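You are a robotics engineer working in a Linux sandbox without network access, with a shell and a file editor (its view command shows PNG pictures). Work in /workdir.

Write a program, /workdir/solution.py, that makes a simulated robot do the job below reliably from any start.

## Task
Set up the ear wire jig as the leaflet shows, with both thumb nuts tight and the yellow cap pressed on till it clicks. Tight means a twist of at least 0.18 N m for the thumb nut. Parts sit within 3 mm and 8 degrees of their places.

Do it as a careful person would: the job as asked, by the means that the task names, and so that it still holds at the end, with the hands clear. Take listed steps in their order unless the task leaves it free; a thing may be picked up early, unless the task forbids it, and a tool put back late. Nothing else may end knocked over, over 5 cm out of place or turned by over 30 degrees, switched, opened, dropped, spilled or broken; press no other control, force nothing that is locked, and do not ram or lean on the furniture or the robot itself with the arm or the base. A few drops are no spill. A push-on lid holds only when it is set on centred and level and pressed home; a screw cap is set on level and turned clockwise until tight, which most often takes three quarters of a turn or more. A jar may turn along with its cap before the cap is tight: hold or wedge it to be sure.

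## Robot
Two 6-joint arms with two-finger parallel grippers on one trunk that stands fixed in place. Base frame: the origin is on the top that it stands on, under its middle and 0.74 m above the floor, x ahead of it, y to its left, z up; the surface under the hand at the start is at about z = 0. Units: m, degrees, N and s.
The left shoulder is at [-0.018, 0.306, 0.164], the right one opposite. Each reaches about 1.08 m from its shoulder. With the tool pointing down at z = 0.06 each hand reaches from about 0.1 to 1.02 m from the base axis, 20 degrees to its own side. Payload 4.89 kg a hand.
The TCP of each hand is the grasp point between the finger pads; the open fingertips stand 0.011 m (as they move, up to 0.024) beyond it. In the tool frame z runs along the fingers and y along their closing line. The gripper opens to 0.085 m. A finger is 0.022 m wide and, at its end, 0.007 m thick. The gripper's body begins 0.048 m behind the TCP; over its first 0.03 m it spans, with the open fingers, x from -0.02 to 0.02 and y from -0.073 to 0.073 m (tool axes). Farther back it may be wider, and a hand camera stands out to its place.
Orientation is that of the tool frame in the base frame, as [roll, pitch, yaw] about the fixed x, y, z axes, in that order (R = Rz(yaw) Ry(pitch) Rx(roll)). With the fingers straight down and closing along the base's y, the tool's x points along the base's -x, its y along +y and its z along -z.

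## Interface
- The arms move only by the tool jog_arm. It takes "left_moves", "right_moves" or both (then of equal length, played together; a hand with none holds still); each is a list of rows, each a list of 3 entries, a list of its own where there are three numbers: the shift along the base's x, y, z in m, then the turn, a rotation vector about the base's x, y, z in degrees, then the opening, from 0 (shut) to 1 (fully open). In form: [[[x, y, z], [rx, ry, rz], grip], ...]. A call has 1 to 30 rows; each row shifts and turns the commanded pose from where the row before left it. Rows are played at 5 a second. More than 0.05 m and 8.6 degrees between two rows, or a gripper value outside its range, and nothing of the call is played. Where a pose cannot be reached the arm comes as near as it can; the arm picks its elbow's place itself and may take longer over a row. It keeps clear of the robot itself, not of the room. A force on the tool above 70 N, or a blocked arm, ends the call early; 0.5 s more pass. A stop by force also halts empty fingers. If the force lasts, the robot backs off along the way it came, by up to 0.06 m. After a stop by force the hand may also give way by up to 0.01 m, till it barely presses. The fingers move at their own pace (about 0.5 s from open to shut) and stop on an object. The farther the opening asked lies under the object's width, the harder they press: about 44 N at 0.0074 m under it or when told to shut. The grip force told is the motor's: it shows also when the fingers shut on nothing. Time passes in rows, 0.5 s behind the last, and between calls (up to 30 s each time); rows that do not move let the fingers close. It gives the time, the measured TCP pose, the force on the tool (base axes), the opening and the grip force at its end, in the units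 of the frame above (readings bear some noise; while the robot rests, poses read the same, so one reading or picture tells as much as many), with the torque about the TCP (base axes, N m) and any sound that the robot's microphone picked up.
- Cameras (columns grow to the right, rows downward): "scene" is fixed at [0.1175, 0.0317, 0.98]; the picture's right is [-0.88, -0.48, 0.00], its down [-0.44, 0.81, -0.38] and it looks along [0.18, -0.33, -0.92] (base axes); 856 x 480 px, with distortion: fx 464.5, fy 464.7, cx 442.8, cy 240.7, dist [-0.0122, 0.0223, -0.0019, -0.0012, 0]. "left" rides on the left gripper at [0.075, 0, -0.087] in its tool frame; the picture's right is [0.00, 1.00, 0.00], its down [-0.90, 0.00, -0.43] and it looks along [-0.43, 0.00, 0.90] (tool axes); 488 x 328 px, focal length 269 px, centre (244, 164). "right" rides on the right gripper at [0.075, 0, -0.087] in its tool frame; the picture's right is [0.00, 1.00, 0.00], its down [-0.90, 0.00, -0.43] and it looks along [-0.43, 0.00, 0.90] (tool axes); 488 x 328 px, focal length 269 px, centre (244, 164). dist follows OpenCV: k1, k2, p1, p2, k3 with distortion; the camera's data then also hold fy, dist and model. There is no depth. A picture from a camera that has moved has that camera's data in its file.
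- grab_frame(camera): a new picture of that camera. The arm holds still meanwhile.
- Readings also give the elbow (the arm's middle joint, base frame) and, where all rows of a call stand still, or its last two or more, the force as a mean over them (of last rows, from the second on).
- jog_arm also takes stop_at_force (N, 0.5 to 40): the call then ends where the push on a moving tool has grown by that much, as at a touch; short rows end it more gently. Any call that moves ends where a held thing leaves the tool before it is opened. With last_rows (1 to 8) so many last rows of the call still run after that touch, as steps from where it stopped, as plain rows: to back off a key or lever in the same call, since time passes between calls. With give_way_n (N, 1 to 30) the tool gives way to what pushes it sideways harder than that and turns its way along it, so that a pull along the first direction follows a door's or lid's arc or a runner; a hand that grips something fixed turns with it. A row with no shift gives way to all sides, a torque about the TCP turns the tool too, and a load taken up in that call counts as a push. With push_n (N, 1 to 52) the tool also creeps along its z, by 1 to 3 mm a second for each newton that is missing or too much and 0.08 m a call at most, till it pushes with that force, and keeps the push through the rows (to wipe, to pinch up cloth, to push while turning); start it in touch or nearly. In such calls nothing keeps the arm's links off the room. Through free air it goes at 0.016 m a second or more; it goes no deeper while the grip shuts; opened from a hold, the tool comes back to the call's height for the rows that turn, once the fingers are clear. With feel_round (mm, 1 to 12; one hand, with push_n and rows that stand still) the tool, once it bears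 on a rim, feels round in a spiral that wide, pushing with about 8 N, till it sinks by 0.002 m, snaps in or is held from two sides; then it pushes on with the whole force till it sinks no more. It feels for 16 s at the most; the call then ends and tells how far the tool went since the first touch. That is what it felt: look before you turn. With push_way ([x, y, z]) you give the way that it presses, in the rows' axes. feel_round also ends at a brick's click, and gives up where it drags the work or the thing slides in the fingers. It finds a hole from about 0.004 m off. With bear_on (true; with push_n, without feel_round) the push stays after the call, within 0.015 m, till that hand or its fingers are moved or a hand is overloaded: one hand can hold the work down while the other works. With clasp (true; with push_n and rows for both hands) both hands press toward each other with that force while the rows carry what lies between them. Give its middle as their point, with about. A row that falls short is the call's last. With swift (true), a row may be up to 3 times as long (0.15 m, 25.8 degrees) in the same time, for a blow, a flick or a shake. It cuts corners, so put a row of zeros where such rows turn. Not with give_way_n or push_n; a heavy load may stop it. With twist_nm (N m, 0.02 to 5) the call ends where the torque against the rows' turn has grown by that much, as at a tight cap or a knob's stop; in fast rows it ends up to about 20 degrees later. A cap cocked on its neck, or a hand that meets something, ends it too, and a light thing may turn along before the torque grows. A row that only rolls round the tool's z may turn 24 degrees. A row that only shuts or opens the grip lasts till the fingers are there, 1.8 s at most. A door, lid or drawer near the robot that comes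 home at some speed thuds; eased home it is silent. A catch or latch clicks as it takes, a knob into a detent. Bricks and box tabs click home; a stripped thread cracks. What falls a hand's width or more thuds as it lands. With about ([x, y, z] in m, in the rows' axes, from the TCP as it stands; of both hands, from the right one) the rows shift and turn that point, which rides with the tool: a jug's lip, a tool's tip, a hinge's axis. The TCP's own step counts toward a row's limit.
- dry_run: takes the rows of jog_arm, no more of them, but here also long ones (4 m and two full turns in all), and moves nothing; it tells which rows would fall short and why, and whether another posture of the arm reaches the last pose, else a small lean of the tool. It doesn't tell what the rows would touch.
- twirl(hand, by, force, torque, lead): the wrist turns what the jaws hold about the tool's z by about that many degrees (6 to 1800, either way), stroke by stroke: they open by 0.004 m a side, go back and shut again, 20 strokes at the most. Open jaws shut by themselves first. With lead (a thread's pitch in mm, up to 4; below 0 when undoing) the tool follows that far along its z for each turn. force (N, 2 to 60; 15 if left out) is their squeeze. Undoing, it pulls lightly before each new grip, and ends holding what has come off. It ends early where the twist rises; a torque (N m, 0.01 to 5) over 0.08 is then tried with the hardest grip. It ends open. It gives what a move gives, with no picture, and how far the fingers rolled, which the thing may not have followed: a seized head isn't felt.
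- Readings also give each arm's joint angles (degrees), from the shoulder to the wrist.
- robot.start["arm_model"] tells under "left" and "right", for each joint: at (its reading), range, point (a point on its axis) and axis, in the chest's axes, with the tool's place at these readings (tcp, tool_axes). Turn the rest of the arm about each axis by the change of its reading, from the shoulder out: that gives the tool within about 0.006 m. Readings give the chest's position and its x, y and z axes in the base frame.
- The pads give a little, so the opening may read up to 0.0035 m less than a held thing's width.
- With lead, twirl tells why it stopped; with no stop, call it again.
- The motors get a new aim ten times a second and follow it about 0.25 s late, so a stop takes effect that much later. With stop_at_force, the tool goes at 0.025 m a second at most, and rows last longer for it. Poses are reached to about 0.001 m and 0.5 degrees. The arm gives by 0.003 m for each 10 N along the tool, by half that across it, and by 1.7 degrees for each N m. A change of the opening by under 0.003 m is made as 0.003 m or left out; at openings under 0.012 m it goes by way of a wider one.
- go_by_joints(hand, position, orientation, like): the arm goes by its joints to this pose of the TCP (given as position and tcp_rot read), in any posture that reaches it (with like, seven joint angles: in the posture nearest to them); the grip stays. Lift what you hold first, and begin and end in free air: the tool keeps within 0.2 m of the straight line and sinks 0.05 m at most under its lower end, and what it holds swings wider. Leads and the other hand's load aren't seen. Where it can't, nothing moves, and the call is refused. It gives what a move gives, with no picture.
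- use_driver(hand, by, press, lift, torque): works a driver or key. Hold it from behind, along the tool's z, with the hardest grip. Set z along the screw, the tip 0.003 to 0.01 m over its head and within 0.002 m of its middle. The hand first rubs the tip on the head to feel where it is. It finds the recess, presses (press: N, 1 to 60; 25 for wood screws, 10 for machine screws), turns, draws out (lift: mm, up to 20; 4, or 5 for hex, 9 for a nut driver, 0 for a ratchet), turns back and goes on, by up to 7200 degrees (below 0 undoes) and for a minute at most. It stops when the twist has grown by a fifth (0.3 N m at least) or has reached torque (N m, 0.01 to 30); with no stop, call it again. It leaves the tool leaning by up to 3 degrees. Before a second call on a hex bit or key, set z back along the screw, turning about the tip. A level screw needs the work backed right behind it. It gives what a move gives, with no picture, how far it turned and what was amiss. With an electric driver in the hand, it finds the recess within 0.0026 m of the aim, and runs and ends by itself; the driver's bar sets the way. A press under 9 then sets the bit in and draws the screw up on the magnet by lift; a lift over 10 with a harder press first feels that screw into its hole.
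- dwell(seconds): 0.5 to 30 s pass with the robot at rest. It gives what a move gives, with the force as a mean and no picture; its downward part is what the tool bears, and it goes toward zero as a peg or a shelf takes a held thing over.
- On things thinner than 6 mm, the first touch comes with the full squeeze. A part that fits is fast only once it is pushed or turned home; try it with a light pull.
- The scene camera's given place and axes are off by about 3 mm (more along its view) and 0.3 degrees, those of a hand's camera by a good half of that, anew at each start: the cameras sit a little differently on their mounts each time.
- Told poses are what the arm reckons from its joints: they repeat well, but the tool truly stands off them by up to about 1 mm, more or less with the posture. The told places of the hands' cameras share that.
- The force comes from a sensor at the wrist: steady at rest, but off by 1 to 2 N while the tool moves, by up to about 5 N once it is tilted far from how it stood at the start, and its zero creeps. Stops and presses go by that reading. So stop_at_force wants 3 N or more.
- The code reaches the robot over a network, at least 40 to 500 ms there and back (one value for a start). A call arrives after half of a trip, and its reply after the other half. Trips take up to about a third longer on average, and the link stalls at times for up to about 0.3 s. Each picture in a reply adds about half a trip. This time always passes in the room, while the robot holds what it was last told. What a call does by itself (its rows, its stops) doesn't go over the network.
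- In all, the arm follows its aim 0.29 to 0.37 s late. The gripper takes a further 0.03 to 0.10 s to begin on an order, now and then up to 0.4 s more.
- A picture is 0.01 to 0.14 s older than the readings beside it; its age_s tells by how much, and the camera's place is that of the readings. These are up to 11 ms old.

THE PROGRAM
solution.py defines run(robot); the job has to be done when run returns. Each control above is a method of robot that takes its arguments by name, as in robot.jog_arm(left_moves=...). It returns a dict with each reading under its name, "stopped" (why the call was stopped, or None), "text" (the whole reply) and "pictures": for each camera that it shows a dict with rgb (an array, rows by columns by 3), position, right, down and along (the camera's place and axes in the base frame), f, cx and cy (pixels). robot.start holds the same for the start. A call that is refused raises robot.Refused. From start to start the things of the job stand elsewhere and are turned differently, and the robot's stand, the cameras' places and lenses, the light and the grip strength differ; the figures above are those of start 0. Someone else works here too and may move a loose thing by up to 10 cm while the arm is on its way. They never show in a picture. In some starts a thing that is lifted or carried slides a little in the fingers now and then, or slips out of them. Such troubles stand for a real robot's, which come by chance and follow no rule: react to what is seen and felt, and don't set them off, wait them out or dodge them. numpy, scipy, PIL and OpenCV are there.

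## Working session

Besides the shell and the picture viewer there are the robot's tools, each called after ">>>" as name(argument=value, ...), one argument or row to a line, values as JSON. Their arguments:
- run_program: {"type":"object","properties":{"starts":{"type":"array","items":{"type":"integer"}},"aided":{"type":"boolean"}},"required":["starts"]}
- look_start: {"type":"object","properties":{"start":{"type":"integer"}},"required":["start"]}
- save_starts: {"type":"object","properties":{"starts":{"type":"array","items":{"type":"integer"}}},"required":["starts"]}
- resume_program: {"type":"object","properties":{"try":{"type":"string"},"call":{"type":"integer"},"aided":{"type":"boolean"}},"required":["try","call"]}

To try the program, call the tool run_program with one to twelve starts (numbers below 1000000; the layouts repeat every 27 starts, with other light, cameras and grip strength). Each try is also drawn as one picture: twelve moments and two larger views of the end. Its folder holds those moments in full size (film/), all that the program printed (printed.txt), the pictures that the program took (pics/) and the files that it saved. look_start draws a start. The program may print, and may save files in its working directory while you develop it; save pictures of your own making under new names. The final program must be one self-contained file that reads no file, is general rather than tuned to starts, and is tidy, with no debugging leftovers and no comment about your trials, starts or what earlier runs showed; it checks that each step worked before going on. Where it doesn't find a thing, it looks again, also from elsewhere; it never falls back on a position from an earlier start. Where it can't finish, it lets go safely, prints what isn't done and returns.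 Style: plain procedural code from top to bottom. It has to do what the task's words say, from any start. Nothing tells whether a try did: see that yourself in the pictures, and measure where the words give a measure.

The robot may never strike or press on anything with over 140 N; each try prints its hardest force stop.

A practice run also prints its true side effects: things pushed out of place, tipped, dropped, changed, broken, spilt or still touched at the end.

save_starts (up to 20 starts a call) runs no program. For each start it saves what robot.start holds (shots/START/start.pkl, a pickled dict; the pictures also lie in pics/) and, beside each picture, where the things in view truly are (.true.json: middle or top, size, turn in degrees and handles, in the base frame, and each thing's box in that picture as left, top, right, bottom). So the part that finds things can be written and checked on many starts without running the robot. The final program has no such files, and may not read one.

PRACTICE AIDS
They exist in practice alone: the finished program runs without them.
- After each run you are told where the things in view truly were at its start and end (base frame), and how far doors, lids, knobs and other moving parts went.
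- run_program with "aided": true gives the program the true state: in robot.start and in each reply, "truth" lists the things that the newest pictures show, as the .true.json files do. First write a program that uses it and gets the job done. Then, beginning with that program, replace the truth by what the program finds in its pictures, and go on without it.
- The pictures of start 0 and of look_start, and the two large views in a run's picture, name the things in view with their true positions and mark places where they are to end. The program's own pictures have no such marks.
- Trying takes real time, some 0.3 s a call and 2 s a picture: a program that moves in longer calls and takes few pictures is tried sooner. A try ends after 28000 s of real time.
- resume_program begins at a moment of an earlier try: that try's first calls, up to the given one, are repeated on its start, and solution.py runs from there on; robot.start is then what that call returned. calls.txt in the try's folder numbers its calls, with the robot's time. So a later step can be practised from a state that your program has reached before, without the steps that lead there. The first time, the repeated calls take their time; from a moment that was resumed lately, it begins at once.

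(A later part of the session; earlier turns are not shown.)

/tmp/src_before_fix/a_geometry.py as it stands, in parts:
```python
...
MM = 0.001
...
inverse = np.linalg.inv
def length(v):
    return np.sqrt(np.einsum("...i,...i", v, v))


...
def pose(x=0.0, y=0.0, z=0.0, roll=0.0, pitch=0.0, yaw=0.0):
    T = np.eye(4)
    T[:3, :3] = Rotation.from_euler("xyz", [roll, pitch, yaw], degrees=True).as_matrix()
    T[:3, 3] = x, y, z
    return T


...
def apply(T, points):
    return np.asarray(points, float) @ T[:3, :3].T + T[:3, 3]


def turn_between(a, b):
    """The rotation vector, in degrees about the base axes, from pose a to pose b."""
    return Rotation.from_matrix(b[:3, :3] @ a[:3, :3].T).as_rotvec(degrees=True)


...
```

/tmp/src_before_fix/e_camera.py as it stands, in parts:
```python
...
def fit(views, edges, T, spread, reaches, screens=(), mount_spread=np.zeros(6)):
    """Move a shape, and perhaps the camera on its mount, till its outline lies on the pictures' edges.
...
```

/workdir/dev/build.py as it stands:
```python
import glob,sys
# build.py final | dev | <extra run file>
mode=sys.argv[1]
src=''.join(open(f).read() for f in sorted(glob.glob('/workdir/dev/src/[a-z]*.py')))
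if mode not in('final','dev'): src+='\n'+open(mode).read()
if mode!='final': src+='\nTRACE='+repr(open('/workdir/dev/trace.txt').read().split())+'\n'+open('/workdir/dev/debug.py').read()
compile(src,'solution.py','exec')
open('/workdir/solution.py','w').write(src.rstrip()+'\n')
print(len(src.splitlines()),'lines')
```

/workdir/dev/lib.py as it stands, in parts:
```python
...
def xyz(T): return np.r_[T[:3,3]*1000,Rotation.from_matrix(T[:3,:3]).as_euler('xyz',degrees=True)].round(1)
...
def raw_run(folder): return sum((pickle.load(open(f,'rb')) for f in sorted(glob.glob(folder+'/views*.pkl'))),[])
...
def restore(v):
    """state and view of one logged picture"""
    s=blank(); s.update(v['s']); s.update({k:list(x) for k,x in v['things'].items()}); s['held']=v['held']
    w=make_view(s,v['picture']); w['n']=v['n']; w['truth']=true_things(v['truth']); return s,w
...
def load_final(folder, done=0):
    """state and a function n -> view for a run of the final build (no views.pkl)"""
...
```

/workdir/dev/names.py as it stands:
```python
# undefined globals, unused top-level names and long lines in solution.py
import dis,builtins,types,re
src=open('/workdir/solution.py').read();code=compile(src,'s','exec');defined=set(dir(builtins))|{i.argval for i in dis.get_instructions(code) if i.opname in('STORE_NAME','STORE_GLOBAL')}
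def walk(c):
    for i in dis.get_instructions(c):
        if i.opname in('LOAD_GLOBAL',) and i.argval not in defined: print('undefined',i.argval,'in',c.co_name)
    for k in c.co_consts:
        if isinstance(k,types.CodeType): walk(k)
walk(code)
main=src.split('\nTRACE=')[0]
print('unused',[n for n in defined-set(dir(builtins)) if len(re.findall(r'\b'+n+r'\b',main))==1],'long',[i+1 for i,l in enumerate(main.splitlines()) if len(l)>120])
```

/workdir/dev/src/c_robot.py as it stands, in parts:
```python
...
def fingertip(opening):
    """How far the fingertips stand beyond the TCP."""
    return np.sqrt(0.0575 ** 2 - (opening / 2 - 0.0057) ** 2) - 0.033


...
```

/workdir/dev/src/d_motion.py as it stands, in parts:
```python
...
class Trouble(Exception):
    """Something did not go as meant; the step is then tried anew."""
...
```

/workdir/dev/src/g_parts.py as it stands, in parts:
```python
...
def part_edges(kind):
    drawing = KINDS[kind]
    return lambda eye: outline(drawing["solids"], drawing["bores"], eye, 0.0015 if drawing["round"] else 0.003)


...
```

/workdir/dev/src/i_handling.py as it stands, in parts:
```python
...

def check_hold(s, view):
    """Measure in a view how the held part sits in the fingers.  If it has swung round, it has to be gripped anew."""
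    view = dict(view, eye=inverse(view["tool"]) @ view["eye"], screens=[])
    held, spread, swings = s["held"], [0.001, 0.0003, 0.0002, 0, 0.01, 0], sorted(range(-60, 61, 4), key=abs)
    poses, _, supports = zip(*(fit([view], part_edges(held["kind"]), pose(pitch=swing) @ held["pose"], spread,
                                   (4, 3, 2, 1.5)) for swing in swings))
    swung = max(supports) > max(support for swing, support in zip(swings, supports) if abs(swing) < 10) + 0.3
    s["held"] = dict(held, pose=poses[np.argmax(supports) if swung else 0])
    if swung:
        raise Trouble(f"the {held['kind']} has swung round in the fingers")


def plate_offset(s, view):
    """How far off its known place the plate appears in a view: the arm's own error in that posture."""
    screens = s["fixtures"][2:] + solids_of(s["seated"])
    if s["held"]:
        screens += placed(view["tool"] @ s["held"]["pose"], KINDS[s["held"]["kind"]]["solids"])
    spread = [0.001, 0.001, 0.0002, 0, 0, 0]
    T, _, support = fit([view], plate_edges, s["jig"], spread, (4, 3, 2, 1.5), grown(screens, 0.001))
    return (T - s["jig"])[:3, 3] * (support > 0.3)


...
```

```bash
cd /workdir && cat > /tmp/d.py <<'E'
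exec(open('dev/lib.py').read())
s,view,N=load_final('runs/068_start307',0); v=view(131)
import inspect as I
name=[n for n in ('grips','grips_on','grips_of') if n in globals()]; print(name, fingertip(.024))
w=dict(v,eye=inverse(v['tool'])@v['eye'],screens=[]); SW=np.arange(-32,33,4); print(SW)
for gx,gz in ((-19.9,29.2),(-18,27),(-21,26),(-26,23.5)):
  H=inverse(pose(gx*MM,0,gz*MM,180,-30,0))
  for back in (0.003,0.008):
    P=pose(z=fingertip(.024)-back)
    print(gx,gz,back,np.array([fit([w],part_edges('wire guide'),P@pose(pitch=a)@inverse(P)@H,[0.001,0.0003,0.0002,0,0.01,0],(4,3,2,1.5))[2] for a in SW]).round(2))
best=[]
H=inverse(pose(-.0199,0,.0292,180,-30,0))
for a in range(-40,-15,4):
  for dx in range(-15,16,3):
    for dz in range(-12,13,4):
        T,_,sup=fit([w],part_edges('wire guide'),pose(dx*MM,0,dz*MM,pitch=a)@H,[0.001,0.0003,0.002,0,0.03,0],(4,3,2,1.5)); best.append((sup,T))
best.sort(key=lambda b:-b[0])
for sup,T in best[:3]: print(round(sup,2),'tool in part',xyz(inverse(T)),'tip in part',apply(inverse(T),[0,0,fingertip(.024)])/MM)
print('tip at take',apply(inverse(H),[0,0,fingertip(.024)])/MM)
E
python /tmp/d.py; grep -n -A22 "^def grips" dev/src/h_planning.py | cut -c1-150; grep -n -A4 "^def raised\|^def backed_off" dev/src/*.py | cut -c1-170
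```

```text
['grips'] 0.024153827518373604
[-32 -28 -24 -20 -16 -12  -8  -4   0   4   8  12  16  20  24  28  32]
-19.9 29.2 0.003 [0.53 0.62 0.29 0.25 0.25 0.24 0.27 0.31 0.22 0.15 0.13 0.11 0.19 0.18 0.14 0.11 0.12]
-19.9 29.2 0.008 [0.49 0.55 0.46 0.26 0.23 0.26 0.27 0.31 0.22 0.13 0.11 0.07 0.11 0.02 0.06 0.12 0.16]
-18 27 0.003 [0.43 0.6  0.57 0.49 0.3  0.13 0.31 0.37 0.28 0.15 0.11 0.08 0.08 0.09 0.03 0.15 0.3 ]
-18 27 0.008 [0.47 0.38 0.56 0.51 0.25 0.19 0.15 0.3  0.28 0.17 0.17 0.13 0.13 0.13 0.14 0.13 0.1 ]
-21 26 0.003 [0.56 0.62 0.44 0.26 0.23 0.39 0.27 0.21 0.15 0.15 0.07 0.09 0.07 0.11 0.11 0.16 0.1 ]
-21 26 0.008 [0.52 0.59 0.54 0.35 0.24 0.39 0.27 0.2  0.15 0.16 0.11 0.11 0.09 0.13 0.11 0.12 0.14]
-26 23.5 0.003 [0.39 0.35 0.4  0.52 0.25 0.13 0.2  0.14 0.15 0.08 0.08 0.08 0.1  0.07 0.07 0.12 0.09]
-26 23.5 0.008 [0.55 0.37 0.36 0.48 0.39 0.19 0.12 0.12 0.15 0.08 0.05 0.02 0.07 0.1  0.12 0.15 0.07]
0.95 tool in part [-32.7   0.   26.9 180.  -56.7   0. ] tip in part [-12.5417   0.0089  13.6199]
0.95 tool in part [-33.6  -0.   28.  180.  -56.6   0. ] tip in part [-13.4481  -0.0068  14.7246]
0.95 tool in part [-32.5  -0.   30.5 180.  -54.4   0. ] tip in part [-12.826   -0.0234  16.414 ]
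tip at take [-7.8231 -0.      8.2822]
27:def grips(kind):
28-    """Ways to hold a part: costs, lower for surer ones, tool poses in the part's frame, widths and openings."""
29-    found = []
30-    for x, z, roll, yaw, width, height, dislike in KINDS[kind]["holds"]:
31-        middle = pose(x * MM, 0, z * MM, roll=roll, yaw=yaw)
32-        line = apply(middle, np.linspace(-UP, UP, 40) * height / 2 * MM)
33-        tip = fingertip(width * MM)
34-        for flip, upend, tilt, past, over in itertools.product(
35-                (0,) if KINDS[kind]["round"] else (0, 180), (0, 180), range(-80, 91, 10),
36-                (4.5, 8, 11, 15, 19), (-1.5, 1.8, 3, 5.5)):
37-            # The fingertip reaches so far past the hold's middle, and stays so far over its lower edge.
38-            T = pose(pitch=tilt) @ DOWN
39-            end = (past - 11 * abs(T[0, 0])) * (1 if tilt < 0 else -1), 0, over + 11 * abs(T[2, 0]) - height / 2
40-            T = middle @ pose(pitch=upend, yaw=flip) @ shifted(T, np.array(end) * MM - tip * T[:3, 2])
41-            across, _, along = apply(inverse(T), line).T
42-            on_pad = (np.abs(across) < 0.011) & (along < tip)
43-            if height * on_pad.mean() > 5.5:
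44-                cost = 24 / (height * on_pad.mean()) + 80 * abs(across[on_pad].mean()) + dislike
45-                found += [(cost + extra, T, width * MM, (width + slack) * MM) for slack, extra in ((10, 0), (5, 1.2))]
46-    if KINDS[kind]["round"]:
47-        # A part that lies close along something else can still be taken by its two ends.
48-        tall = rim_points(KINDS[kind]["solids"])[:, 2].max()
49-        for side, past in itertools.product((-6, 0, 6), (2, 4, 8)):
dev/src/h_planning.py:7:def raised(T):
dev/src/h_planning.py-8-    return shifted(T, 0.03 * UP)
dev/src/h_planning.py-9-
dev/src/h_planning.py-10-
dev/src/h_planning.py:11:def backed_off(T):
dev/src/h_planning.py-12-    """Where the hand waits before it goes by way of raised(T) to a pose, and where it returns to."""
dev/src/h_planning.py-13-    return shifted(raised(T), -0.025 * T[..., :3, 2])
dev/src/h_planning.py-14-
dev/src/h_planning.py-15-
```

```bash
cd /workdir && cat > /tmp/h3.py <<'E'
import os; os.environ['OMP_NUM_THREADS']=os.environ['OPENBLAS_NUM_THREADS']='1'
exec(open('/workdir/dev/lib.py').read())
from multiprocessing import Pool
def gain(held,v):
    w=dict(v,eye=inverse(v['tool'])@v['eye'],screens=[]); tips=pose(z=fingertip(held['width'])-.005); E=part_edges(held['kind'])
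    first=fit([w],E,held['pose'],[0.001,0.0003,0.0002,0,0.01,0],(4,3,2,1.5))
    F=[first]+[fit([w],E,tips@pose(pitch=a)@inverse(tips)@held['pose'],[0.002,0.0003,0.003,0,0.05,0],(6,4,3,2,1.5)) for a in range(-60,61,5)]
    near=max(u for T,_,u in F if length(turn_between(T,held['pose']))<12); T,_,u=max(F,key=lambda f:f[2])
    return round(u-near,2),round(u,2),round(near,2),round(float(length(turn_between(T,held['pose']))))
def one(folder):
    out=[]
    for v in raw_run(folder):
        if not v['held'] or 'camera' not in v['s']: continue
        v['picture']['rgb']=cv2.imdecode(v['picture']['rgb'],1)
        s,w=restore(v); out.append((*map(float,gain(v['held'],w)),folder[-12:],v['n'],v['held']['kind']))
    return out
if __name__=='__main__':
    s,view,N=load_final('runs/068_start307',0); v=view(131)
    for gx,gz in ((-19.9,29.2),(-18,27),(-21,26)): print(gain(dict(kind='wire guide',width=.024,pose=inverse(pose(gx*MM,0,gz*MM,180,-30,0))),v))
    F=[f for f in sorted(glob.glob('runs/0[1-6]*_start*')) if glob.glob(f+'/views.pkl') and f>'runs/016']
    R=sorted(sum(Pool(2).map(one,F),[]),reverse=True); print(len(R)); [print(r) for r in R[:8]]
E
time python /tmp/h3.py 2>&1 | tail -14
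```

```text
(np.float64(0.66), np.float64(0.91), np.float64(0.25), 26)
(np.float64(0.61), np.float64(0.89), np.float64(0.28), 27)
(np.float64(0.64), np.float64(0.86), np.float64(0.22), 27)
1356
(0.39, 1.0, 0.61, 19.0, '023_start172', 739, 'stop peg')
(0.37, 0.65, 0.28, 48.0, '017_start115', 543, 'stop peg')
(0.36, 0.65, 0.29, 47.0, '017_start115', 541, 'stop peg')
(0.32, 1.0, 0.68, 59.0, '023_start184', 874, 'bending lever')
(0.29, 0.59, 0.3, 47.0, '017_start115', 539, 'stop peg')
(0.25, 1.0, 0.75, 19.0, '023_start172', 741, 'stop peg')
(0.24, 0.94, 0.7, 15.0, '017_start114', 479, 'stop peg')
(0.19, 1.0, 0.81, 19.0, '017_start113', 429, 'stop peg')
real	1m40.315s
user	3m4.204s
sys	0m2.607s
```

```bash
cd /workdir && python - <<'E'
t=open('dev/src/i_handling.py').read()
old=t[t.index('def check_hold'):t.index('def plate_offset')]
new='''def check_hold(s, view):
    """Measure in a view how the held part sits in the fingers.  If it has swung round, it has to be gripped anew."""
    views = [dict(view, eye=inverse(view["tool"]) @ view["eye"], screens=[])]
    held = s["held"]
    edges, tips = part_edges(held["kind"]), pose(z=fingertip(held["width"]) - 0.005)
    fits = [fit(views, edges, held["pose"], [0.001, 0.0003, 0.0002, 0, 0.01, 0], (4, 3, 2, 1.5))]
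    for swing in range(-60, 61, 5):
        guess = tips @ pose(pitch=swing) @ inverse(tips) @ held["pose"]
        fits.append(fit(views, edges, guess, [0.002, 0.0003, 0.003, 0, 0.05, 0], (6, 4, 3, 2, 1.5)))
    unswung = max(support for T, _, support in fits if length(turn_between(T, held["pose"])) < 12)
    T, _, support = max(fits, key=lambda each: each[2])
    if support > unswung + 0.45:
        s["held"] = dict(held, pose=T)
        raise Trouble(f"the {held['kind']} has swung round in the fingers")
    s["held"] = dict(held, pose=fits[0][0])


'''
open('dev/src/i_handling.py','w').write(t.replace(old,new))
E
python dev/build.py dev/swing_test.py
```

```text
2074 lines
```

>>> resume_program(
  try="068_start307",
  call=107,
)

```text
start 307: the program ran to its end; ended at 344 s after 67 calls; force stops 0; side effects: none; picture: runs/071_start307/film.png
truly, at the start (base frame, m): large former middle [0.504, -0.766, 0.017], turned -147.0 degrees; small former middle [0.225, -0.661, 0.017], turned 154.0 degrees; stop peg middle [0.314, -0.847, 0.017], turned -120.0 degrees; stop peg middle [0.138, -0.834, 0.017], turned 121.0 degrees; stop peg middle [0.446, -0.641, 0.017], turned -85.0 degrees; wire guide middle [0.179, -0.489, 0.006], turned 119.0 degrees; bending lever middle [0.459, -0.495, 0.013], turned -102.0 degrees; nylon roller middle [0.487, -0.313, 0.007], turned -110.0 degrees; thumb nut middle [0.368, -0.203, 0.008], turned -138.0 degrees; thumb nut middle [0.332, -0.313, 0.008], turned 162.0 degrees; pivot cap middle [0.276, -0.333, 0.008], turned -1.0 degrees; ladybird head middle [0.427, -0.075, 0.006], turned -90.0 degrees; right wing case middle [0.312, -0.063, 0.006], turned -90.0 degrees; ladybird collar middle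 [0.426, 0.03, 0.006], turned -90.0 degrees; ladybird eye middle [0.491, -0.044, 0.007], turned 90.0 degrees; ladybird eye middle [0.491, -0.094, 0.007], turned 90.0 degrees
truly, at the end (base frame, m): large former middle [0.504, -0.766, 0.017], turned -147.0 degrees; small former middle [0.225, -0.661, 0.017], turned 154.0 degrees; stop peg middle [0.314, -0.847, 0.017], turned -120.0 degrees; stop peg middle [0.138, -0.834, 0.017], turned 121.0 degrees; stop peg middle [0.446, -0.641, 0.017], turned -85.0 degrees; wire guide middle [0.317, -0.398, 0.026], turned -90.0 degrees; bending lever middle [0.459, -0.495, 0.013], turned -102.0 degrees; nylon roller middle [0.487, -0.313, 0.007], turned -110.0 degrees; thumb nut middle [0.368, -0.203, 0.008], turned -138.0 degrees; thumb nut middle [0.332, -0.313, 0.008], turned 162.0 degrees; pivot cap middle [0.276, -0.333, 0.008], turned -1.0 degrees; ladybird leg middle [0.444, 0.508, 0.005], turned 0.0 degrees; ladybird leg middle [0.444, 0.461, 0.005], turned 0.0 degrees; ladybird leg middle [0.334, 0.508, 0.005], turned 0.0 degrees; ladybird leg middle [0.334, 0.461, 0.005], turned 0.0 degrees; ladybird feeler middle [0.456, 0.402, 0.005], turned 0.0 degrees
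insert: the wire guide has swung round in the fingers
seated 1
```

```bash
cd /workdir && python dev/build.py final && python dev/names.py && cp solution.py dev/solution_072.py; grep -E "!!|put_down|feel_down|insert" runs/071_start307/log.txt | cut -c1-150
```

```text
1998 lines
unused ['run'] long []
[4 210s cpu0] !! insert Trouble('the wire guide has swung round in the fingers')
[9 224s cpu1] feel_down [[460.2, -240.0, 29.0, 179.6, -53.4, 90.5], 0.02, 4]  -> -0.0038
[13 231s cpu1] put_down ['arr(12, 4, 4)']  -> None
[43 302s cpu22] feel_down [[461.0, -211.0, 26.6, 180.0, -0.0, 90.6], 0, 5]  -> 0.0005
[50 315s cpu22] feel_down [[318.4, -397.7, 77.7, 180.0, 0.2, 0.1], 0, 6]  -> -0.0005
[52 317s cpu22] feel_down [[318.5, -398.1, 74.8, 180.0, 0.2, 0.1], 0, 6]  -> 0.0001
[54 320s cpu22] feel_down [[318.5, -398.1, 73.9, 180.0, 0.1, 0.1], 0, 6]  -> -0.0003
[55 322s cpu22] feel_down [[318.5, -398.1, 47.9, 180.0, 0.1, 0.1], 0.006, 7]  -> -0.0008
[55 322s cpu22] insert ['arr(2, 4, 4)']  -> None
```

>>> run_program(
  starts=[329,330,331,332,333,334,335,336,337,338,339,340],
)

```text
start 329: the program ran to its end; ended at 1270 s after 628 calls; force stops 0; side effects: none; picture: runs/072_start329/film.png
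truly, at the start (base frame, m): small former middle [0.444, -0.458, 0.017], turned 153.0 degrees; stop peg middle [0.488, -0.214, 0.017], turned -1.0 degrees; stop peg middle [0.547, -0.484, 0.017], turned 169.0 degrees; wire guide middle [0.194, 0.035, 0.006], turned 127.0 degrees; bending lever middle [0.139, -0.27, 0.013], turned -76.0 degrees; nylon roller middle [0.304, -0.059, 0.007], turned 129.0 degrees; thumb nut middle [0.48, -0.171, 0.008], turned 77.0 degrees; thumb nut middle [0.246, -0.091, 0.008], turned -145.0 degrees; ladybird head middle [0.427, 0.125, 0.006], turned -90.0 degrees; ladybird eye middle [0.491, 0.106, 0.007], turned 90.0 degrees; right wing case middle [0.312, 0.137, 0.006], turned -90.0 degrees; leaflet middle [0.63, -0.234, 0.133], turned -89.0 degrees; ladybird eye middle [0.491, 0.156, 0.007], turned 90.0 degrees; ladybird spot middle [0.491, 0.208, 0.007], turned 90.0 degrees; ladybird collar middle [0.426, 0.23, 0.006], turned -90.0 degrees; left wing case middle [0.312, 0.233, 0.006], turned -90.0 degrees
truly, at the end (base frame, m): large former middle [0.305, -0.314, 0.023], turned -144.0 degrees; small former middle [0.338, -0.28, 0.023], turned -177.0 degrees; stop peg middle [0.304, -0.246, 0.023], turned -1.0 degrees; stop peg middle [0.305, -0.348, 0.023], turned -15.0 degrees; stop peg middle [0.339, -0.348, 0.023], turned 124.0 degrees; wire guide middle [0.318, -0.198, 0.026], turned 90.0 degrees; bending lever middle [0.377, -0.323, 0.033], turned -90.0 degrees; nylon roller middle [0.377, -0.291, 0.039], turned 84.0 degrees; thumb nut middle [0.351, -0.198, 0.039], turned 115.0 degrees; thumb nut middle [0.283, -0.198, 0.039], turned -172.0 degrees; pivot cap middle [0.377, -0.246, 0.04], turned -106.0 degrees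; leaflet middle [0.63, 0.43, 0.133], turned -90.0 degrees; leaf plaque middle [0.373, 0.43, 0.018], turned -90.0 degrees; ladybird feeler middle [0.456, 0.602, 0.005], turned 0.0 degrees; ladybird feeler middle [0.366, 0.602, 0.005], turned 0.0 degrees; ladybird leg middle [0.444, 0.661, 0.005], turned 0.0 degrees
A thumb nut is tightened to 0.40 N m.
A thumb nut is tightened to 0.40 N m.
Trying the pivot cap again: the pivot cap is no longer where it was.
The jig is set up.

start 330: the program ran to its end; ended at 2287 s after 1050 calls; force stops 0; side effects: none; picture: runs/072_start330/film.png
truly, at the start (base frame, m): large former middle [0.463, -0.476, 0.017], turned 22.0 degrees; small former middle [0.486, -0.416, 0.017], turned -22.0 degrees; stop peg middle [0.42, -0.416, 0.017], turned 157.0 degrees; stop peg middle [0.307, -0.621, 0.017], turned 164.0 degrees; wire guide middle [0.35, 0.023, 0.006], turned -90.0 degrees; bending lever middle [0.452, -0.28, 0.013], turned 116.0 degrees; nylon roller middle [0.267, -0.057, 0.007], turned -100.0 degrees; thumb nut middle [0.116, -0.001, 0.008], turned 60.0 degrees; thumb nut middle [0.194, 0.087, 0.008], turned -1.0 degrees; pivot cap middle [0.472, -0.082, 0.008], turned 19.0 degrees; ladybird eye middle [0.491, 0.106, 0.007], turned 90.0 degrees; leaflet middle [0.621, -0.276, 0.133], turned -89.0 degrees; ladybird head middle [0.427, 0.125, 0.006], turned -90.0 degrees; ladybird eye middle [0.491, 0.156, 0.007], turned 90.0 degrees; right wing case middle [0.312, 0.137, 0.006], turned -90.0 degrees; ladybird spot middle [0.491, 0.208, 0.007], turned 90.0 degrees
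truly, at the end (base frame, m): large former middle [0.305, -0.314, 0.023], turned -23.0 degrees; small former middle [0.339, -0.28, 0.023], turned -7.0 degrees; stop peg middle [0.305, -0.348, 0.023], turned 152.0 degrees; stop peg middle [0.404, -0.446, 0.006], turned -47.0 degrees; stop peg middle [0.338, -0.348, 0.023], turned -179.0 degrees; wire guide middle [0.317, -0.198, 0.026], turned -90.0 degrees; bending lever middle [0.378, -0.322, 0.033], turned -89.0 degrees; nylon roller middle [0.377, -0.29, 0.039], turned -145.0 degrees; thumb nut middle [0.351, -0.198, 0.039], turned 7.0 degrees; thumb nut middle [0.283, -0.198, 0.039], turned -60.0 degrees; pivot cap middle [0.377, -0.246, 0.04], turned 3.0 degrees; leaflet middle [0.63, 0.43, 0.133], turned -90.0 degrees; leaf plaque middle [0.373, 0.43, 0.018], turned -90.0 degrees; ladybird feeler middle [0.456, 0.602, 0.005], turned 0.0 degrees; ladybird feeler middle [0.366, 0.602, 0.005], turned 0.0 degrees; leaflet middle [0.621, -0.276, 0.133], turned -89.0 degrees
A thumb nut is tightened to 0.40 N m.
A thumb nut is tightened to 0.40 N m.
Trying the stop peg again: stopped in row 13 (right hand): the held thing left the tool; the commanded pose is now the measured one.
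The jig is set up.

start 331: the program ran to its end; ended at 1346 s after 545 calls; force stops 0; side effects: none; picture: runs/072_start331/film.png
truly, at the start (base frame, m): large former middle [0.228, -0.447, 0.017], turned -60.0 degrees; small former middle [0.213, -0.632, 0.017], turned 116.0 degrees; stop peg middle [0.388, -0.61, 0.017], turned 150.0 degrees; stop peg middle [0.434, -0.411, 0.017], turned -132.0 degrees; wire guide middle [0.353, -0.003, 0.006], turned -15.0 degrees; bending lever middle [0.451, -0.281, 0.013], turned -90.0 degrees; nylon roller middle [0.199, 0.035, 0.007], turned -75.0 degrees; thumb nut middle [0.168, -0.233, 0.008], turned -82.0 degrees; thumb nut middle [0.364, -0.132, 0.008], turned 2.0 degrees; pivot cap middle [0.11, -0.099, 0.008], turned -127.0 degrees; leaflet middle [0.59, -0.297, 0.133], turned -92.0 degrees; ladybird eye middle [0.491, 0.106, 0.007], turned 90.0 degrees; ladybird eye middle [0.491, 0.156, 0.007], turned 90.0 degrees; ladybird head middle [0.427, 0.125, 0.006], turned -90.0 degrees; ladybird spot middle [0.491, 0.208, 0.007], turned 90.0 degrees; right wing case middle [0.312, 0.137, 0.006], turned -90.0 degrees
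truly, at the end (base frame, m): large former middle [0.304, -0.314, 0.023], turned -105.0 degrees; small former middle [0.338, -0.28, 0.023], turned -139.0 degrees; stop peg middle [0.338, -0.348, 0.023], turned -128.0 degrees; stop peg middle [0.304, -0.348, 0.023], turned 136.0 degrees; stop peg middle [0.304, -0.246, 0.023], turned -102.0 degrees; wire guide middle [0.317, -0.198, 0.026], turned -90.0 degrees; bending lever middle [0.377, -0.322, 0.033], turned -90.0 degrees; nylon roller middle [0.377, -0.291, 0.039], turned -135.0 degrees; thumb nut middle [0.351, -0.198, 0.039], turned -126.0 degrees; thumb nut middle [0.283, -0.198, 0.039], turned -10.0 degrees; pivot cap middle [0.377, -0.246, 0.04], turned -168.0 degrees; leaflet middle [0.63, 0.43, 0.133], turned -90.0 degrees; leaf plaque middle [0.373, 0.43, 0.018], turned -90.0 degrees; leaflet middle [0.59, -0.297, 0.133], turned -92.0 degrees
A thumb nut is tightened to 0.40 N m.
A thumb nut is tightened to 0.40 N m.
The jig is set up.

start 332: the program ran to its end; ended at 1361 s after 629 calls; force stops 0; side effects: none; picture: runs/072_start332/film.png
truly, at the start (base frame, m): large former middle [0.459, -0.608, 0.017], turned -26.0 degrees; stop peg middle [0.202, -0.31, 0.017], turned -139.0 degrees; stop peg middle [0.451, -0.457, 0.017], turned -153.0 degrees; stop peg middle [0.414, -0.749, 0.017], turned 43.0 degrees; wire guide middle [0.27, -0.072, 0.006], turned -88.0 degrees; bending lever middle [0.472, -0.118, 0.013], turned 46.0 degrees; nylon roller middle [0.234, -0.262, 0.007], turned -21.0 degrees; thumb nut middle [0.363, -0.117, 0.008], turned 164.0 degrees; pivot cap middle [0.305, -0.145, 0.008], turned -138.0 degrees; ladybird eye middle [0.491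, 0.006, 0.007], turned 90.0 degrees; ladybird head middle [0.427, 0.025, 0.006], turned -90.0 degrees; ladybird eye middle [0.491, 0.056, 0.007], turned 90.0 degrees; ladybird spot middle [0.491, 0.108, 0.007], turned 90.0 degrees; right wing case middle [0.312, 0.037, 0.006], turned -90.0 degrees; ladybird collar middle [0.426, 0.13, 0.006], turned -90.0 degrees; ladybird spot middle [0.491, 0.16, 0.007], turned 90.0 degrees
truly, at the end (base frame, m): large former middle [0.304, -0.414, 0.023], turned -11.0 degrees; small former middle [0.339, -0.38, 0.023], turned -160.0 degrees; stop peg middle [0.304, -0.447, 0.023], turned -109.0 degrees; stop peg middle [0.338, -0.448, 0.023], turned -167.0 degrees; stop peg middle [0.305, -0.346, 0.023], turned -167.0 degrees; wire guide middle [0.317, -0.298, 0.026], turned -90.0 degrees; bending lever middle [0.378, -0.422, 0.033], turned -90.0 degrees; nylon roller middle [0.378, -0.391, 0.039], turned 68.0 degrees; thumb nut middle [0.351, -0.298, 0.039], turned 101.0 degrees; thumb nut middle [0.283, -0.298, 0.039], turned 121.0 degrees; pivot cap middle [0.377, -0.346, 0.04], turned 177.0 degrees; leaflet middle [0.63, 0.33, 0.133], turned -90.0 degrees
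Trying the thumb nut again: the thumb nut did not come along.
A thumb nut is tightened to 0.40 N m.
A thumb nut is tightened to 0.40 N m.
The jig is set up.

start 333: the program ran to its end; ended at 1454 s after 636 calls; force stops 0; side effects: none; picture: runs/072_start333/film.png
truly, at the start (base frame, m): large former middle [0.418, -0.577, 0.017], turned -77.0 degrees; small former middle [0.354, -0.938, 0.017], turned -173.0 degrees; stop peg middle [0.14, -0.71, 0.017], turned 156.0 degrees; stop peg middle [0.21, -0.865, 0.017], turned -25.0 degrees; wire guide middle [0.143, -0.621, 0.006], turned -5.0 degrees; bending lever middle [0.258, -0.419, 0.013], turned -165.0 degrees; nylon roller middle [0.229, -0.554, 0.007], turned -179.0 degrees; thumb nut middle [0.263, -0.263, 0.008], turned -144.0 degrees; thumb nut middle [0.449, -0.471, 0.008], turned -47.0 degrees; pivot cap middle [0.193, -0.307, 0.008], turned 74.0 degrees; ladybird collar middle [0.427, -0.07, 0.006], turned -90.0 degrees; left wing case middle [0.312, -0.067, 0.006], turned -90.0 degrees; ladybird spot middle [0.491, -0.04, 0.007], turned 90.0 degrees; ladybird spot middle [0.491, -0.092, 0.007], turned 90.0 degrees; leaf plaque middle [0.373, 0.13, 0.018], turned -90.0 degrees; right wing case middle [0.312, -0.163, 0.006], turned -90.0 degrees
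truly, at the end (base frame, m): large former middle [0.304, -0.614, 0.023], turned -93.0 degrees; small former middle [0.338, -0.579, 0.023], turned 115.0 degrees; stop peg middle [0.304, -0.648, 0.023], turned -174.0 degrees; stop peg middle [0.338, -0.648, 0.023], turned 153.0 degrees; stop peg middle [0.304, -0.546, 0.023], turned 110.0 degrees; wire guide middle [0.318, -0.498, 0.026], turned 90.0 degrees; bending lever middle [0.377, -0.622, 0.033], turned -90.0 degrees; nylon roller middle [0.377, -0.591, 0.039], turned 120.0 degrees; thumb nut middle [0.283, -0.498, 0.039], turned 160.0 degrees; thumb nut middle [0.351, -0.498, 0.039], turned -110.0 degrees; pivot cap middle [0.377, -0.546, 0.04], turned 89.0 degrees; right wing case middle [0.312, -0.163, 0.006], turned -90.0 degrees; ladybird head middle [0.427, -0.175, 0.006], turned -90.0 degrees; ladybird leg middle [0.444, 0.408, 0.005], turned 0.0 degrees; left wing case middle [0.312, -0.067, 0.006], turned -90.0 degrees; ladybird leg middle [0.444, 0.361, 0.005], turned 0.0 degrees
Trying the thumb nut again: stopped in row 5 (right hand): the held thing left the tool; the commanded pose is now the measured one.
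A thumb nut is tightened to 0.37 N m.
A thumb nut is tightened to 0.34 N m.
The jig is set up.

start 334: the program ran to its end; ended at 1360 s after 679 calls; force stops 0; side effects: none; picture: runs/072_start334/film.png
truly, at the start (base frame, m): large former middle [0.504, -0.766, 0.017], turned -147.0 degrees; small former middle [0.225, -0.661, 0.017], turned 154.0 degrees; stop peg middle [0.314, -0.847, 0.017], turned -120.0 degrees; stop peg middle [0.138, -0.834, 0.017], turned 121.0 degrees; stop peg middle [0.446, -0.641, 0.017], turned -85.0 degrees; wire guide middle [0.179, -0.489, 0.006], turned 119.0 degrees; bending lever middle [0.459, -0.495, 0.013], turned -102.0 degrees; nylon roller middle [0.487, -0.313, 0.007], turned -110.0 degrees; thumb nut middle [0.368, -0.203, 0.008], turned -138.0 degrees; thumb nut middle [0.332, -0.313, 0.008], turned 162.0 degrees; pivot cap middle [0.276, -0.333, 0.008], turned -1.0 degrees; ladybird eye middle [0.491, -0.094, 0.007], turned 90.0 degrees; ladybird head middle [0.427, -0.075, 0.006], turned -90.0 degrees; ladybird eye middle [0.491, -0.044, 0.007], turned 90.0 degrees; ladybird spot middle [0.491, 0.008, 0.007], turned 90.0 degrees; ladybird collar middle [0.426, 0.03, 0.006], turned -90.0 degrees
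truly, at the end (base frame, m): large former middle [0.304, -0.514, 0.023], turned -147.0 degrees; small former middle [0.338, -0.48, 0.023], turned -161.0 degrees; stop peg middle [0.304, -0.446, 0.023], turned 166.0 degrees; stop peg middle [0.338, -0.548, 0.023], turned 31.0 degrees; stop peg middle [0.304, -0.548, 0.023], turned -100.0 degrees; wire guide middle [0.317, -0.398, 0.026], turned 90.0 degrees; bending lever middle [0.378, -0.523, 0.033], turned -90.0 degrees; nylon roller middle [0.378, -0.491, 0.039], turned -141.0 degrees; thumb nut middle [0.351, -0.398, 0.04], turned 179.0 degrees; thumb nut middle [0.283, -0.398, 0.039], turned 125.0 degrees; pivot cap middle [0.377, -0.446, 0.04], turned 28.0 degrees; ladybird leg middle [0.444, 0.508, 0.005], turned 0.0 degrees; ladybird leg middle [0.444, 0.461, 0.005], turned 0.0 degrees; ladybird feeler middle [0.456, 0.402, 0.005], turned 0.0 degrees; ladybird feeler middle [0.366, 0.402, 0.005], turned 0.0 degrees; right wing case middle [0.312, -0.063, 0.006], turned -90.0 degrees
Trying the thumb nut again: the thumb nut did not come along.
A thumb nut is tightened to 0.32 N m.
A thumb nut is tightened to 0.31 N m.
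Trying the bending lever again: the bending lever is no longer where it was.
The jig is set up.

start 335: the program ran to its end; ended at 1276 s after 592 calls; force stops 0; side effects: none; picture: runs/072_start335/film.png
truly, at the start (base frame, m): large former middle [0.471, -0.761, 0.017], turned 175.0 degrees; small former middle [0.344, -0.309, 0.017], turned -86.0 degrees; stop peg middle [0.233, -0.683, 0.017], turned 24.0 degrees; stop peg middle [0.407, -0.643, 0.017], turned -102.0 degrees; stop peg middle [0.17, -0.625, 0.017], turned 99.0 degrees; wire guide middle [0.163, -0.525, 0.006], turned -158.0 degrees; bending lever middle [0.225, -0.275, 0.013], turned 178.0 degrees; nylon roller middle [0.259, -0.208, 0.007], turned 98.0 degrees; thumb nut middle [0.226, -0.323, 0.008], turned 141.0 degrees; thumb nut middle [0.383, -0.137, 0.008], turned 62.0 degrees; pivot cap middle [0.396, -0.296, 0.008], turned 86.0 degrees; ladybird head middle [0.427, -0.075, 0.006], turned -90.0 degrees; right wing case middle [0.312, -0.063, 0.006], turned -90.0 degrees; ladybird collar middle [0.426, 0.03, 0.006], turned -90.0 degrees; left wing case middle [0.312, 0.033, 0.006], turned -90.0 degrees; ladybird eye middle [0.491, -0.044, 0.007], turned 90.0 degrees
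truly, at the end (base frame, m): large former middle [0.304, -0.514, 0.023], turned 175.0 degrees; small former middle [0.339, -0.48, 0.023], turned -115.0 degrees; stop peg middle [0.339, -0.547, 0.023], turned 69.0 degrees; stop peg middle [0.304, -0.446, 0.023], turned -87.0 degrees; stop peg middle [0.304, -0.548, 0.023], turned 38.0 degrees; wire guide middle [0.318, -0.398, 0.026], turned -90.0 degrees; bending lever middle [0.377, -0.522, 0.033], turned -90.0 degrees; nylon roller middle [0.377, -0.491, 0.039], turned 38.0 degrees; thumb nut middle [0.351, -0.398, 0.04], turned 117.0 degrees; thumb nut middle [0.283, -0.398, 0.039], turned -23.0 degrees; pivot cap middle [0.377, -0.446, 0.04], turned 56.0 degrees; leaflet middle [0.58, -0.378, 0.133], turned -103.0 degrees; right wing case middle [0.312, -0.063, 0.006], turned -90.0 degrees; ladybird head middle [0.427, -0.075, 0.006], turned -90.0 degrees
Trying the thumb nut again: the thumb nut is no longer where it was.
A thumb nut is tightened to 0.32 N m.
A thumb nut is tightened to 0.33 N m.
The jig is set up.

start 336: the program ran to its end; ended at 1230 s after 585 calls; force stops 0; side effects: none; picture: runs/072_start336/film.png
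truly, at the start (base frame, m): large former middle [0.462, -0.48, 0.017], turned 144.0 degrees; stop peg middle [0.327, -0.115, 0.017], turned -136.0 degrees; stop peg middle [0.367, -0.422, 0.017], turned 20.0 degrees; wire guide middle [0.435, -0.161, 0.006], turned -98.0 degrees; bending lever middle [0.452, -0.351, 0.013], turned -107.0 degrees; nylon roller middle [0.201, -0.081, 0.007], turned 55.0 degrees; thumb nut middle [0.139, -0.296, 0.008], turned -42.0 degrees; thumb nut middle [0.476, -0.102, 0.008], turned -82.0 degrees; pivot cap middle [0.195, -0.266, 0.008], turned 52.0 degrees; ladybird head middle [0.427, 0.125, 0.006], turned -90.0 degrees; leaflet middle [0.615, -0.31, 0.133], turned -89.0 degrees; ladybird eye middle [0.491, 0.106, 0.007], turned 90.0 degrees; right wing case middle [0.312, 0.137, 0.006], turned -90.0 degrees; ladybird eye middle [0.491, 0.156, 0.007], turned 90.0 degrees; ladybird spot middle [0.491, 0.208, 0.007], turned 90.0 degrees; ladybird collar middle [0.426, 0.23, 0.006], turned -90.0 degrees
truly, at the end (base frame, m): large former middle [0.304, -0.314, 0.023], turned 99.0 degrees; small former middle [0.338, -0.28, 0.023], turned -67.0 degrees; stop peg middle [0.305, -0.348, 0.023], turned -46.0 degrees; stop peg middle [0.304, -0.246, 0.023], turned -66.0 degrees; stop peg middle [0.338, -0.348, 0.023], turned -9.0 degrees; wire guide middle [0.317, -0.198, 0.026], turned -90.0 degrees; bending lever middle [0.377, -0.323, 0.033], turned -90.0 degrees; nylon roller middle [0.377, -0.291, 0.039], turned 10.0 degrees; thumb nut middle [0.283, -0.198, 0.039], turned 21.0 degrees; thumb nut middle [0.351, -0.198, 0.039], turned -78.0 degrees; pivot cap middle [0.377, -0.246, 0.04], turned 82.0 degrees; leaflet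 middle [0.63, 0.43, 0.133], turned -90.0 degrees; leaf plaque middle [0.373, 0.43, 0.018], turned -90.0 degrees; leaflet middle [0.615, -0.31, 0.133], turned -89.0 degrees
A thumb nut is tightened to 0.40 N m.
A thumb nut is tightened to 0.40 N m.
The jig is set up.

start 337: the program ran to its end; ended at 2196 s after 912 calls; force stops 0; side effects: none; picture: runs/072_start337/film.png
truly, at the start (base frame, m): large former middle [0.418, -0.766, 0.017], turned 164.0 degrees; small former middle [0.458, -0.584, 0.017], turned -13.0 degrees; stop peg middle [0.361, -0.793, 0.017], turned 77.0 degrees; stop peg middle [0.442, -0.491, 0.017], turned 138.0 degrees; stop peg middle [0.242, -0.631, 0.006], turned 92.0 degrees; wire guide middle [0.29, -0.227, 0.006], turned 85.0 degrees; bending lever middle [0.223, -0.365, 0.013], turned -107.0 degrees; nylon roller middle [0.422, -0.189, 0.007], turned 152.0 degrees; thumb nut middle [0.426, -0.3, 0.008], turned 116.0 degrees; thumb nut middle [0.445, -0.413, 0.008], turned 68.0 degrees; pivot cap middle [0.151, -0.144, 0.008], turned 122.0 degrees; leaflet middle [0.615, -0.43, 0.133], turned -90.0 degrees; ladybird head middle [0.427, -0.025, 0.006], turned -90.0 degrees; right wing case middle [0.312, -0.013, 0.006], turned -90.0 degrees; ladybird eye middle [0.491, -0.044, 0.007], turned 90.0 degrees; ladybird eye middle [0.491, 0.006, 0.007], turned 90.0 degrees
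truly, at the end (base frame, m): large former middle [0.305, -0.464, 0.023], turned 180.0 degrees; small former middle [0.338, -0.43, 0.023], turned 2.0 degrees; stop peg middle [0.339, -0.498, 0.023], turned 17.0 degrees; stop peg middle [0.304, -0.396, 0.023], turned 139.0 degrees; stop peg middle [0.305, -0.498, 0.023], turned -19.0 degrees; wire guide middle [0.317, -0.348, 0.026], turned 90.0 degrees; bending lever middle [0.378, -0.473, 0.033], turned -90.0 degrees; nylon roller middle [0.378, -0.441, 0.039], turned 110.0 degrees; thumb nut middle [0.351, -0.348, 0.039], turned 116.0 degrees; thumb nut middle [0.283, -0.348, 0.039], turned 54.0 degrees; pivot cap middle [0.377, -0.396, 0.04], turned 63.0 degrees
A thumb nut is tightened to 0.40 N m.
A thumb nut is tightened to 0.40 N m.
The jig is set up.

start 338: the program ran to its end; ended at 1282 s after 552 calls; force stops 0; side effects: none; picture: runs/072_start338/film.png
truly, at the start (base frame, m): large former middle [0.464, -0.513, 0.017], turned -4.0 degrees; stop peg middle [0.489, -0.632, 0.017], turned -48.0 degrees; wire guide middle [0.073, 0.078, 0.006], turned -95.0 degrees; bending lever middle [0.393, -0.432, 0.013], turned 173.0 degrees; nylon roller middle [0.313, 0.054, 0.007], turned 76.0 degrees; thumb nut middle [0.221, -0.136, 0.008], turned 139.0 degrees; thumb nut middle [0.21, -0.215, 0.008], turned 88.0 degrees; pivot cap middle [0.232, 0.035, 0.008], turned 44.0 degrees; leaflet middle [0.605, -0.341, 0.133], turned -88.0 degrees; ladybird eye middle [0.491, 0.106, 0.007], turned 90.0 degrees; ladybird eye middle [0.491, 0.156, 0.007], turned 90.0 degrees; ladybird head middle [0.427, 0.125, 0.006], turned -90.0 degrees; ladybird spot middle [0.491, 0.208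, 0.007], turned 90.0 degrees; ladybird collar middle [0.426, 0.23, 0.006], turned -90.0 degrees; ladybird spot middle [0.491, 0.26, 0.007], turned 90.0 degrees; right wing case middle [0.312, 0.137, 0.006], turned -90.0 degrees
truly, at the end (base frame, m): large former middle [0.304, -0.314, 0.023], turned -50.0 degrees; small former middle [0.339, -0.28, 0.023], turned -103.0 degrees; stop peg middle [0.305, -0.348, 0.023], turned 83.0 degrees; stop peg middle [0.305, -0.246, 0.023], turned -41.0 degrees; stop peg middle [0.338, -0.347, 0.023], turned -138.0 degrees; wire guide middle [0.317, -0.198, 0.026], turned -90.0 degrees; bending lever middle [0.377, -0.322, 0.033], turned -90.0 degrees; nylon roller middle [0.377, -0.291, 0.039], turned 30.0 degrees; thumb nut middle [0.283, -0.198, 0.039], turned 107.0 degrees; thumb nut middle [0.351, -0.198, 0.039], turned 82.0 degrees; pivot cap middle [0.377, -0.246, 0.04], turned -1.0 degrees; leaflet middle [0.63, 0.43, 0.133], turned -90.0 degrees; leaf plaque middle [0.373, 0.43, 0.018], turned -90.0 degrees; leaflet middle [0.605, -0.341, 0.133], turned -88.0 degrees
A thumb nut is tightened to 0.40 N m.
A thumb nut is tightened to 0.40 N m.
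The jig is set up.

start 339: the program ran to its end; ended at 4648 s after 1883 calls; force stops 0; side effects: none; picture: runs/072_start339/film.png
truly, at the start (base frame, m): large former middle [0.365, -0.692, 0.017], turned 91.0 degrees; small former middle [0.173, -0.502, 0.017], turned -23.0 degrees; stop peg middle [0.437, -0.457, 0.017], turned 69.0 degrees; stop peg middle [0.436, -0.562, 0.017], turned 52.0 degrees; stop peg middle [0.361, -0.576, 0.006], turned 86.0 degrees; wire guide middle [0.235, -0.183, 0.006], turned -13.0 degrees; bending lever middle [0.391, -0.379, 0.013], turned -93.0 degrees; nylon roller middle [0.38, -0.174, 0.007], turned -129.0 degrees; thumb nut middle [0.319, -0.207, 0.008], turned 48.0 degrees; thumb nut middle [0.428, -0.19, 0.008], turned -161.0 degrees; pivot cap middle [0.131, -0.262, 0.008], turned -55.0 degrees; ladybird head middle [0.377, 0.025, 0.006], turned -90.0 degrees; ladybird eye middle [0.441, 0.006, 0.007], turned 90.0 degrees; ladybird eye middle [0.441, 0.056, 0.007], turned 90.0 degrees; right wing case middle [0.262, 0.037, 0.006], turned -90.0 degrees; ladybird spot middle [0.441, 0.108, 0.007], turned 90.0 degrees
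truly, at the end (base frame, m): large former middle [0.365, -0.692, 0.017], turned 91.0 degrees; small former middle [0.173, -0.502, 0.017], turned -23.0 degrees; stop peg middle [0.3, -0.11, 0.017], turned 126.0 degrees; stop peg middle [0.436, -0.562, 0.017], turned 52.0 degrees; stop peg middle [0.361, -0.576, 0.006], turned 86.0 degrees; wire guide middle [0.267, -0.298, 0.026], turned -90.0 degrees; bending lever middle [0.397, -0.396, 0.011], turned -88.0 degrees; nylon roller middle [0.38, -0.174, 0.007], turned -129.0 degrees; thumb nut middle [0.233, -0.298, 0.039], turned -4.0 degrees; thumb nut middle [0.301, -0.298, 0.04], turned -170.0 degrees; pivot cap middle [0.131, -0.262, 0.008], turned -55.0 degrees; leaflet middle [0.58, 0.33, 0.133], turned -90.0 degrees; leaflet middle [0.568, -0.306, 0.133], turned -88.0 degrees; ladybird feeler middle [0.406, 0.502, 0.005], turned 0.0 degrees; ladybird leg middle [0.394, 0.561, 0.005], turned 0.0 degrees; ladybird feeler middle [0.316, 0.502, 0.005], turned 0.0 degrees
A thumb nut is tightened to 0.32 N m.
A thumb nut is tightened to 0.33 N m.
Trying the bending lever again: stopped in row 6 (right hand): the held thing left the tool; the commanded pose is now the measured one.
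Trying the bending lever again: the fingers met something on the way to the bending lever.
Trying the bending lever again: the fingers met something on the way to the bending lever.
Trying the bending lever again: the fingers met something on the way to the bending lever.
Trying the bending lever again: the fingers met something on the way to the bending lever.
Trying the bending lever again: the fingers met something on the way to the bending lever.
Trying the bending lever again: the fingers met something on the way to the bending lever.
Trying the bending lever again: the fingers met something on the way to the bending lever.
Trying the bending lever again: the fingers met something on the way to the bending lever.
Stopped, as the fingers met something on the way to the bending lever.  Not fitted: bending lever, pivot cap, nylon roller, small former, large former, stop peg, stop peg, stop peg.

start 340: the program ran to its end; ended at 1348 s after 581 calls; force stops 0; side effects: none; picture: runs/072_start340/film.png
truly, at the start (base frame, m): large former middle [0.43, -0.339, 0.017], turned -92.0 degrees; small former middle [0.382, -0.427, 0.017], turned -177.0 degrees; stop peg middle [0.414, -0.605, 0.017], turned 102.0 degrees; stop peg middle [0.138, -0.288, 0.017], turned -61.0 degrees; wire guide middle [0.391, 0.031, 0.006], turned 175.0 degrees; bending lever middle [0.461, -0.289, 0.013], turned -90.0 degrees; nylon roller middle [0.294, -0.091, 0.007], turned -137.0 degrees; thumb nut middle [0.435, -0.109, 0.008], turned -134.0 degrees; thumb nut middle [0.214, -0.335, 0.008], turned -164.0 degrees; pivot cap middle [0.349, -0.086, 0.008], turned -134.0 degrees; leaflet middle [0.595, -0.34, 0.133], turned -93.0 degrees; ladybird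 eye middle [0.491, 0.106, 0.007], turned 90.0 degrees; ladybird head middle [0.427, 0.125, 0.006], turned -90.0 degrees; ladybird eye middle [0.491, 0.156, 0.007], turned 90.0 degrees; right wing case middle [0.312, 0.137, 0.006], turned -90.0 degrees; ladybird spot middle [0.491, 0.208, 0.007], turned 90.0 degrees
truly, at the end (base frame, m): large former middle [0.304, -0.314, 0.023], turned 100.0 degrees; small former middle [0.338, -0.28, 0.023], turned -145.0 degrees; stop peg middle [0.304, -0.348, 0.023], turned 111.0 degrees; stop peg middle [0.339, -0.348, 0.023], turned -29.0 degrees; stop peg middle [0.304, -0.246, 0.023], turned 95.0 degrees; wire guide middle [0.317, -0.198, 0.026], turned 90.0 degrees; bending lever middle [0.377, -0.323, 0.033], turned -89.0 degrees; nylon roller middle [0.377, -0.291, 0.039], turned -166.0 degrees; thumb nut middle [0.283, -0.198, 0.039], turned -143.0 degrees; thumb nut middle [0.351, -0.198, 0.039], turned 140.0 degrees; pivot cap middle [0.377, -0.246, 0.04], turned -163.0 degrees; leaflet middle [0.63, 0.43, 0.133], turned -90.0 degrees; leaflet middle [0.595, -0.34, 0.133], turned -93.0 degrees
A thumb nut is tightened to 0.36 N m.
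A thumb nut is tightened to 0.35 N m.
The jig is set up.
```

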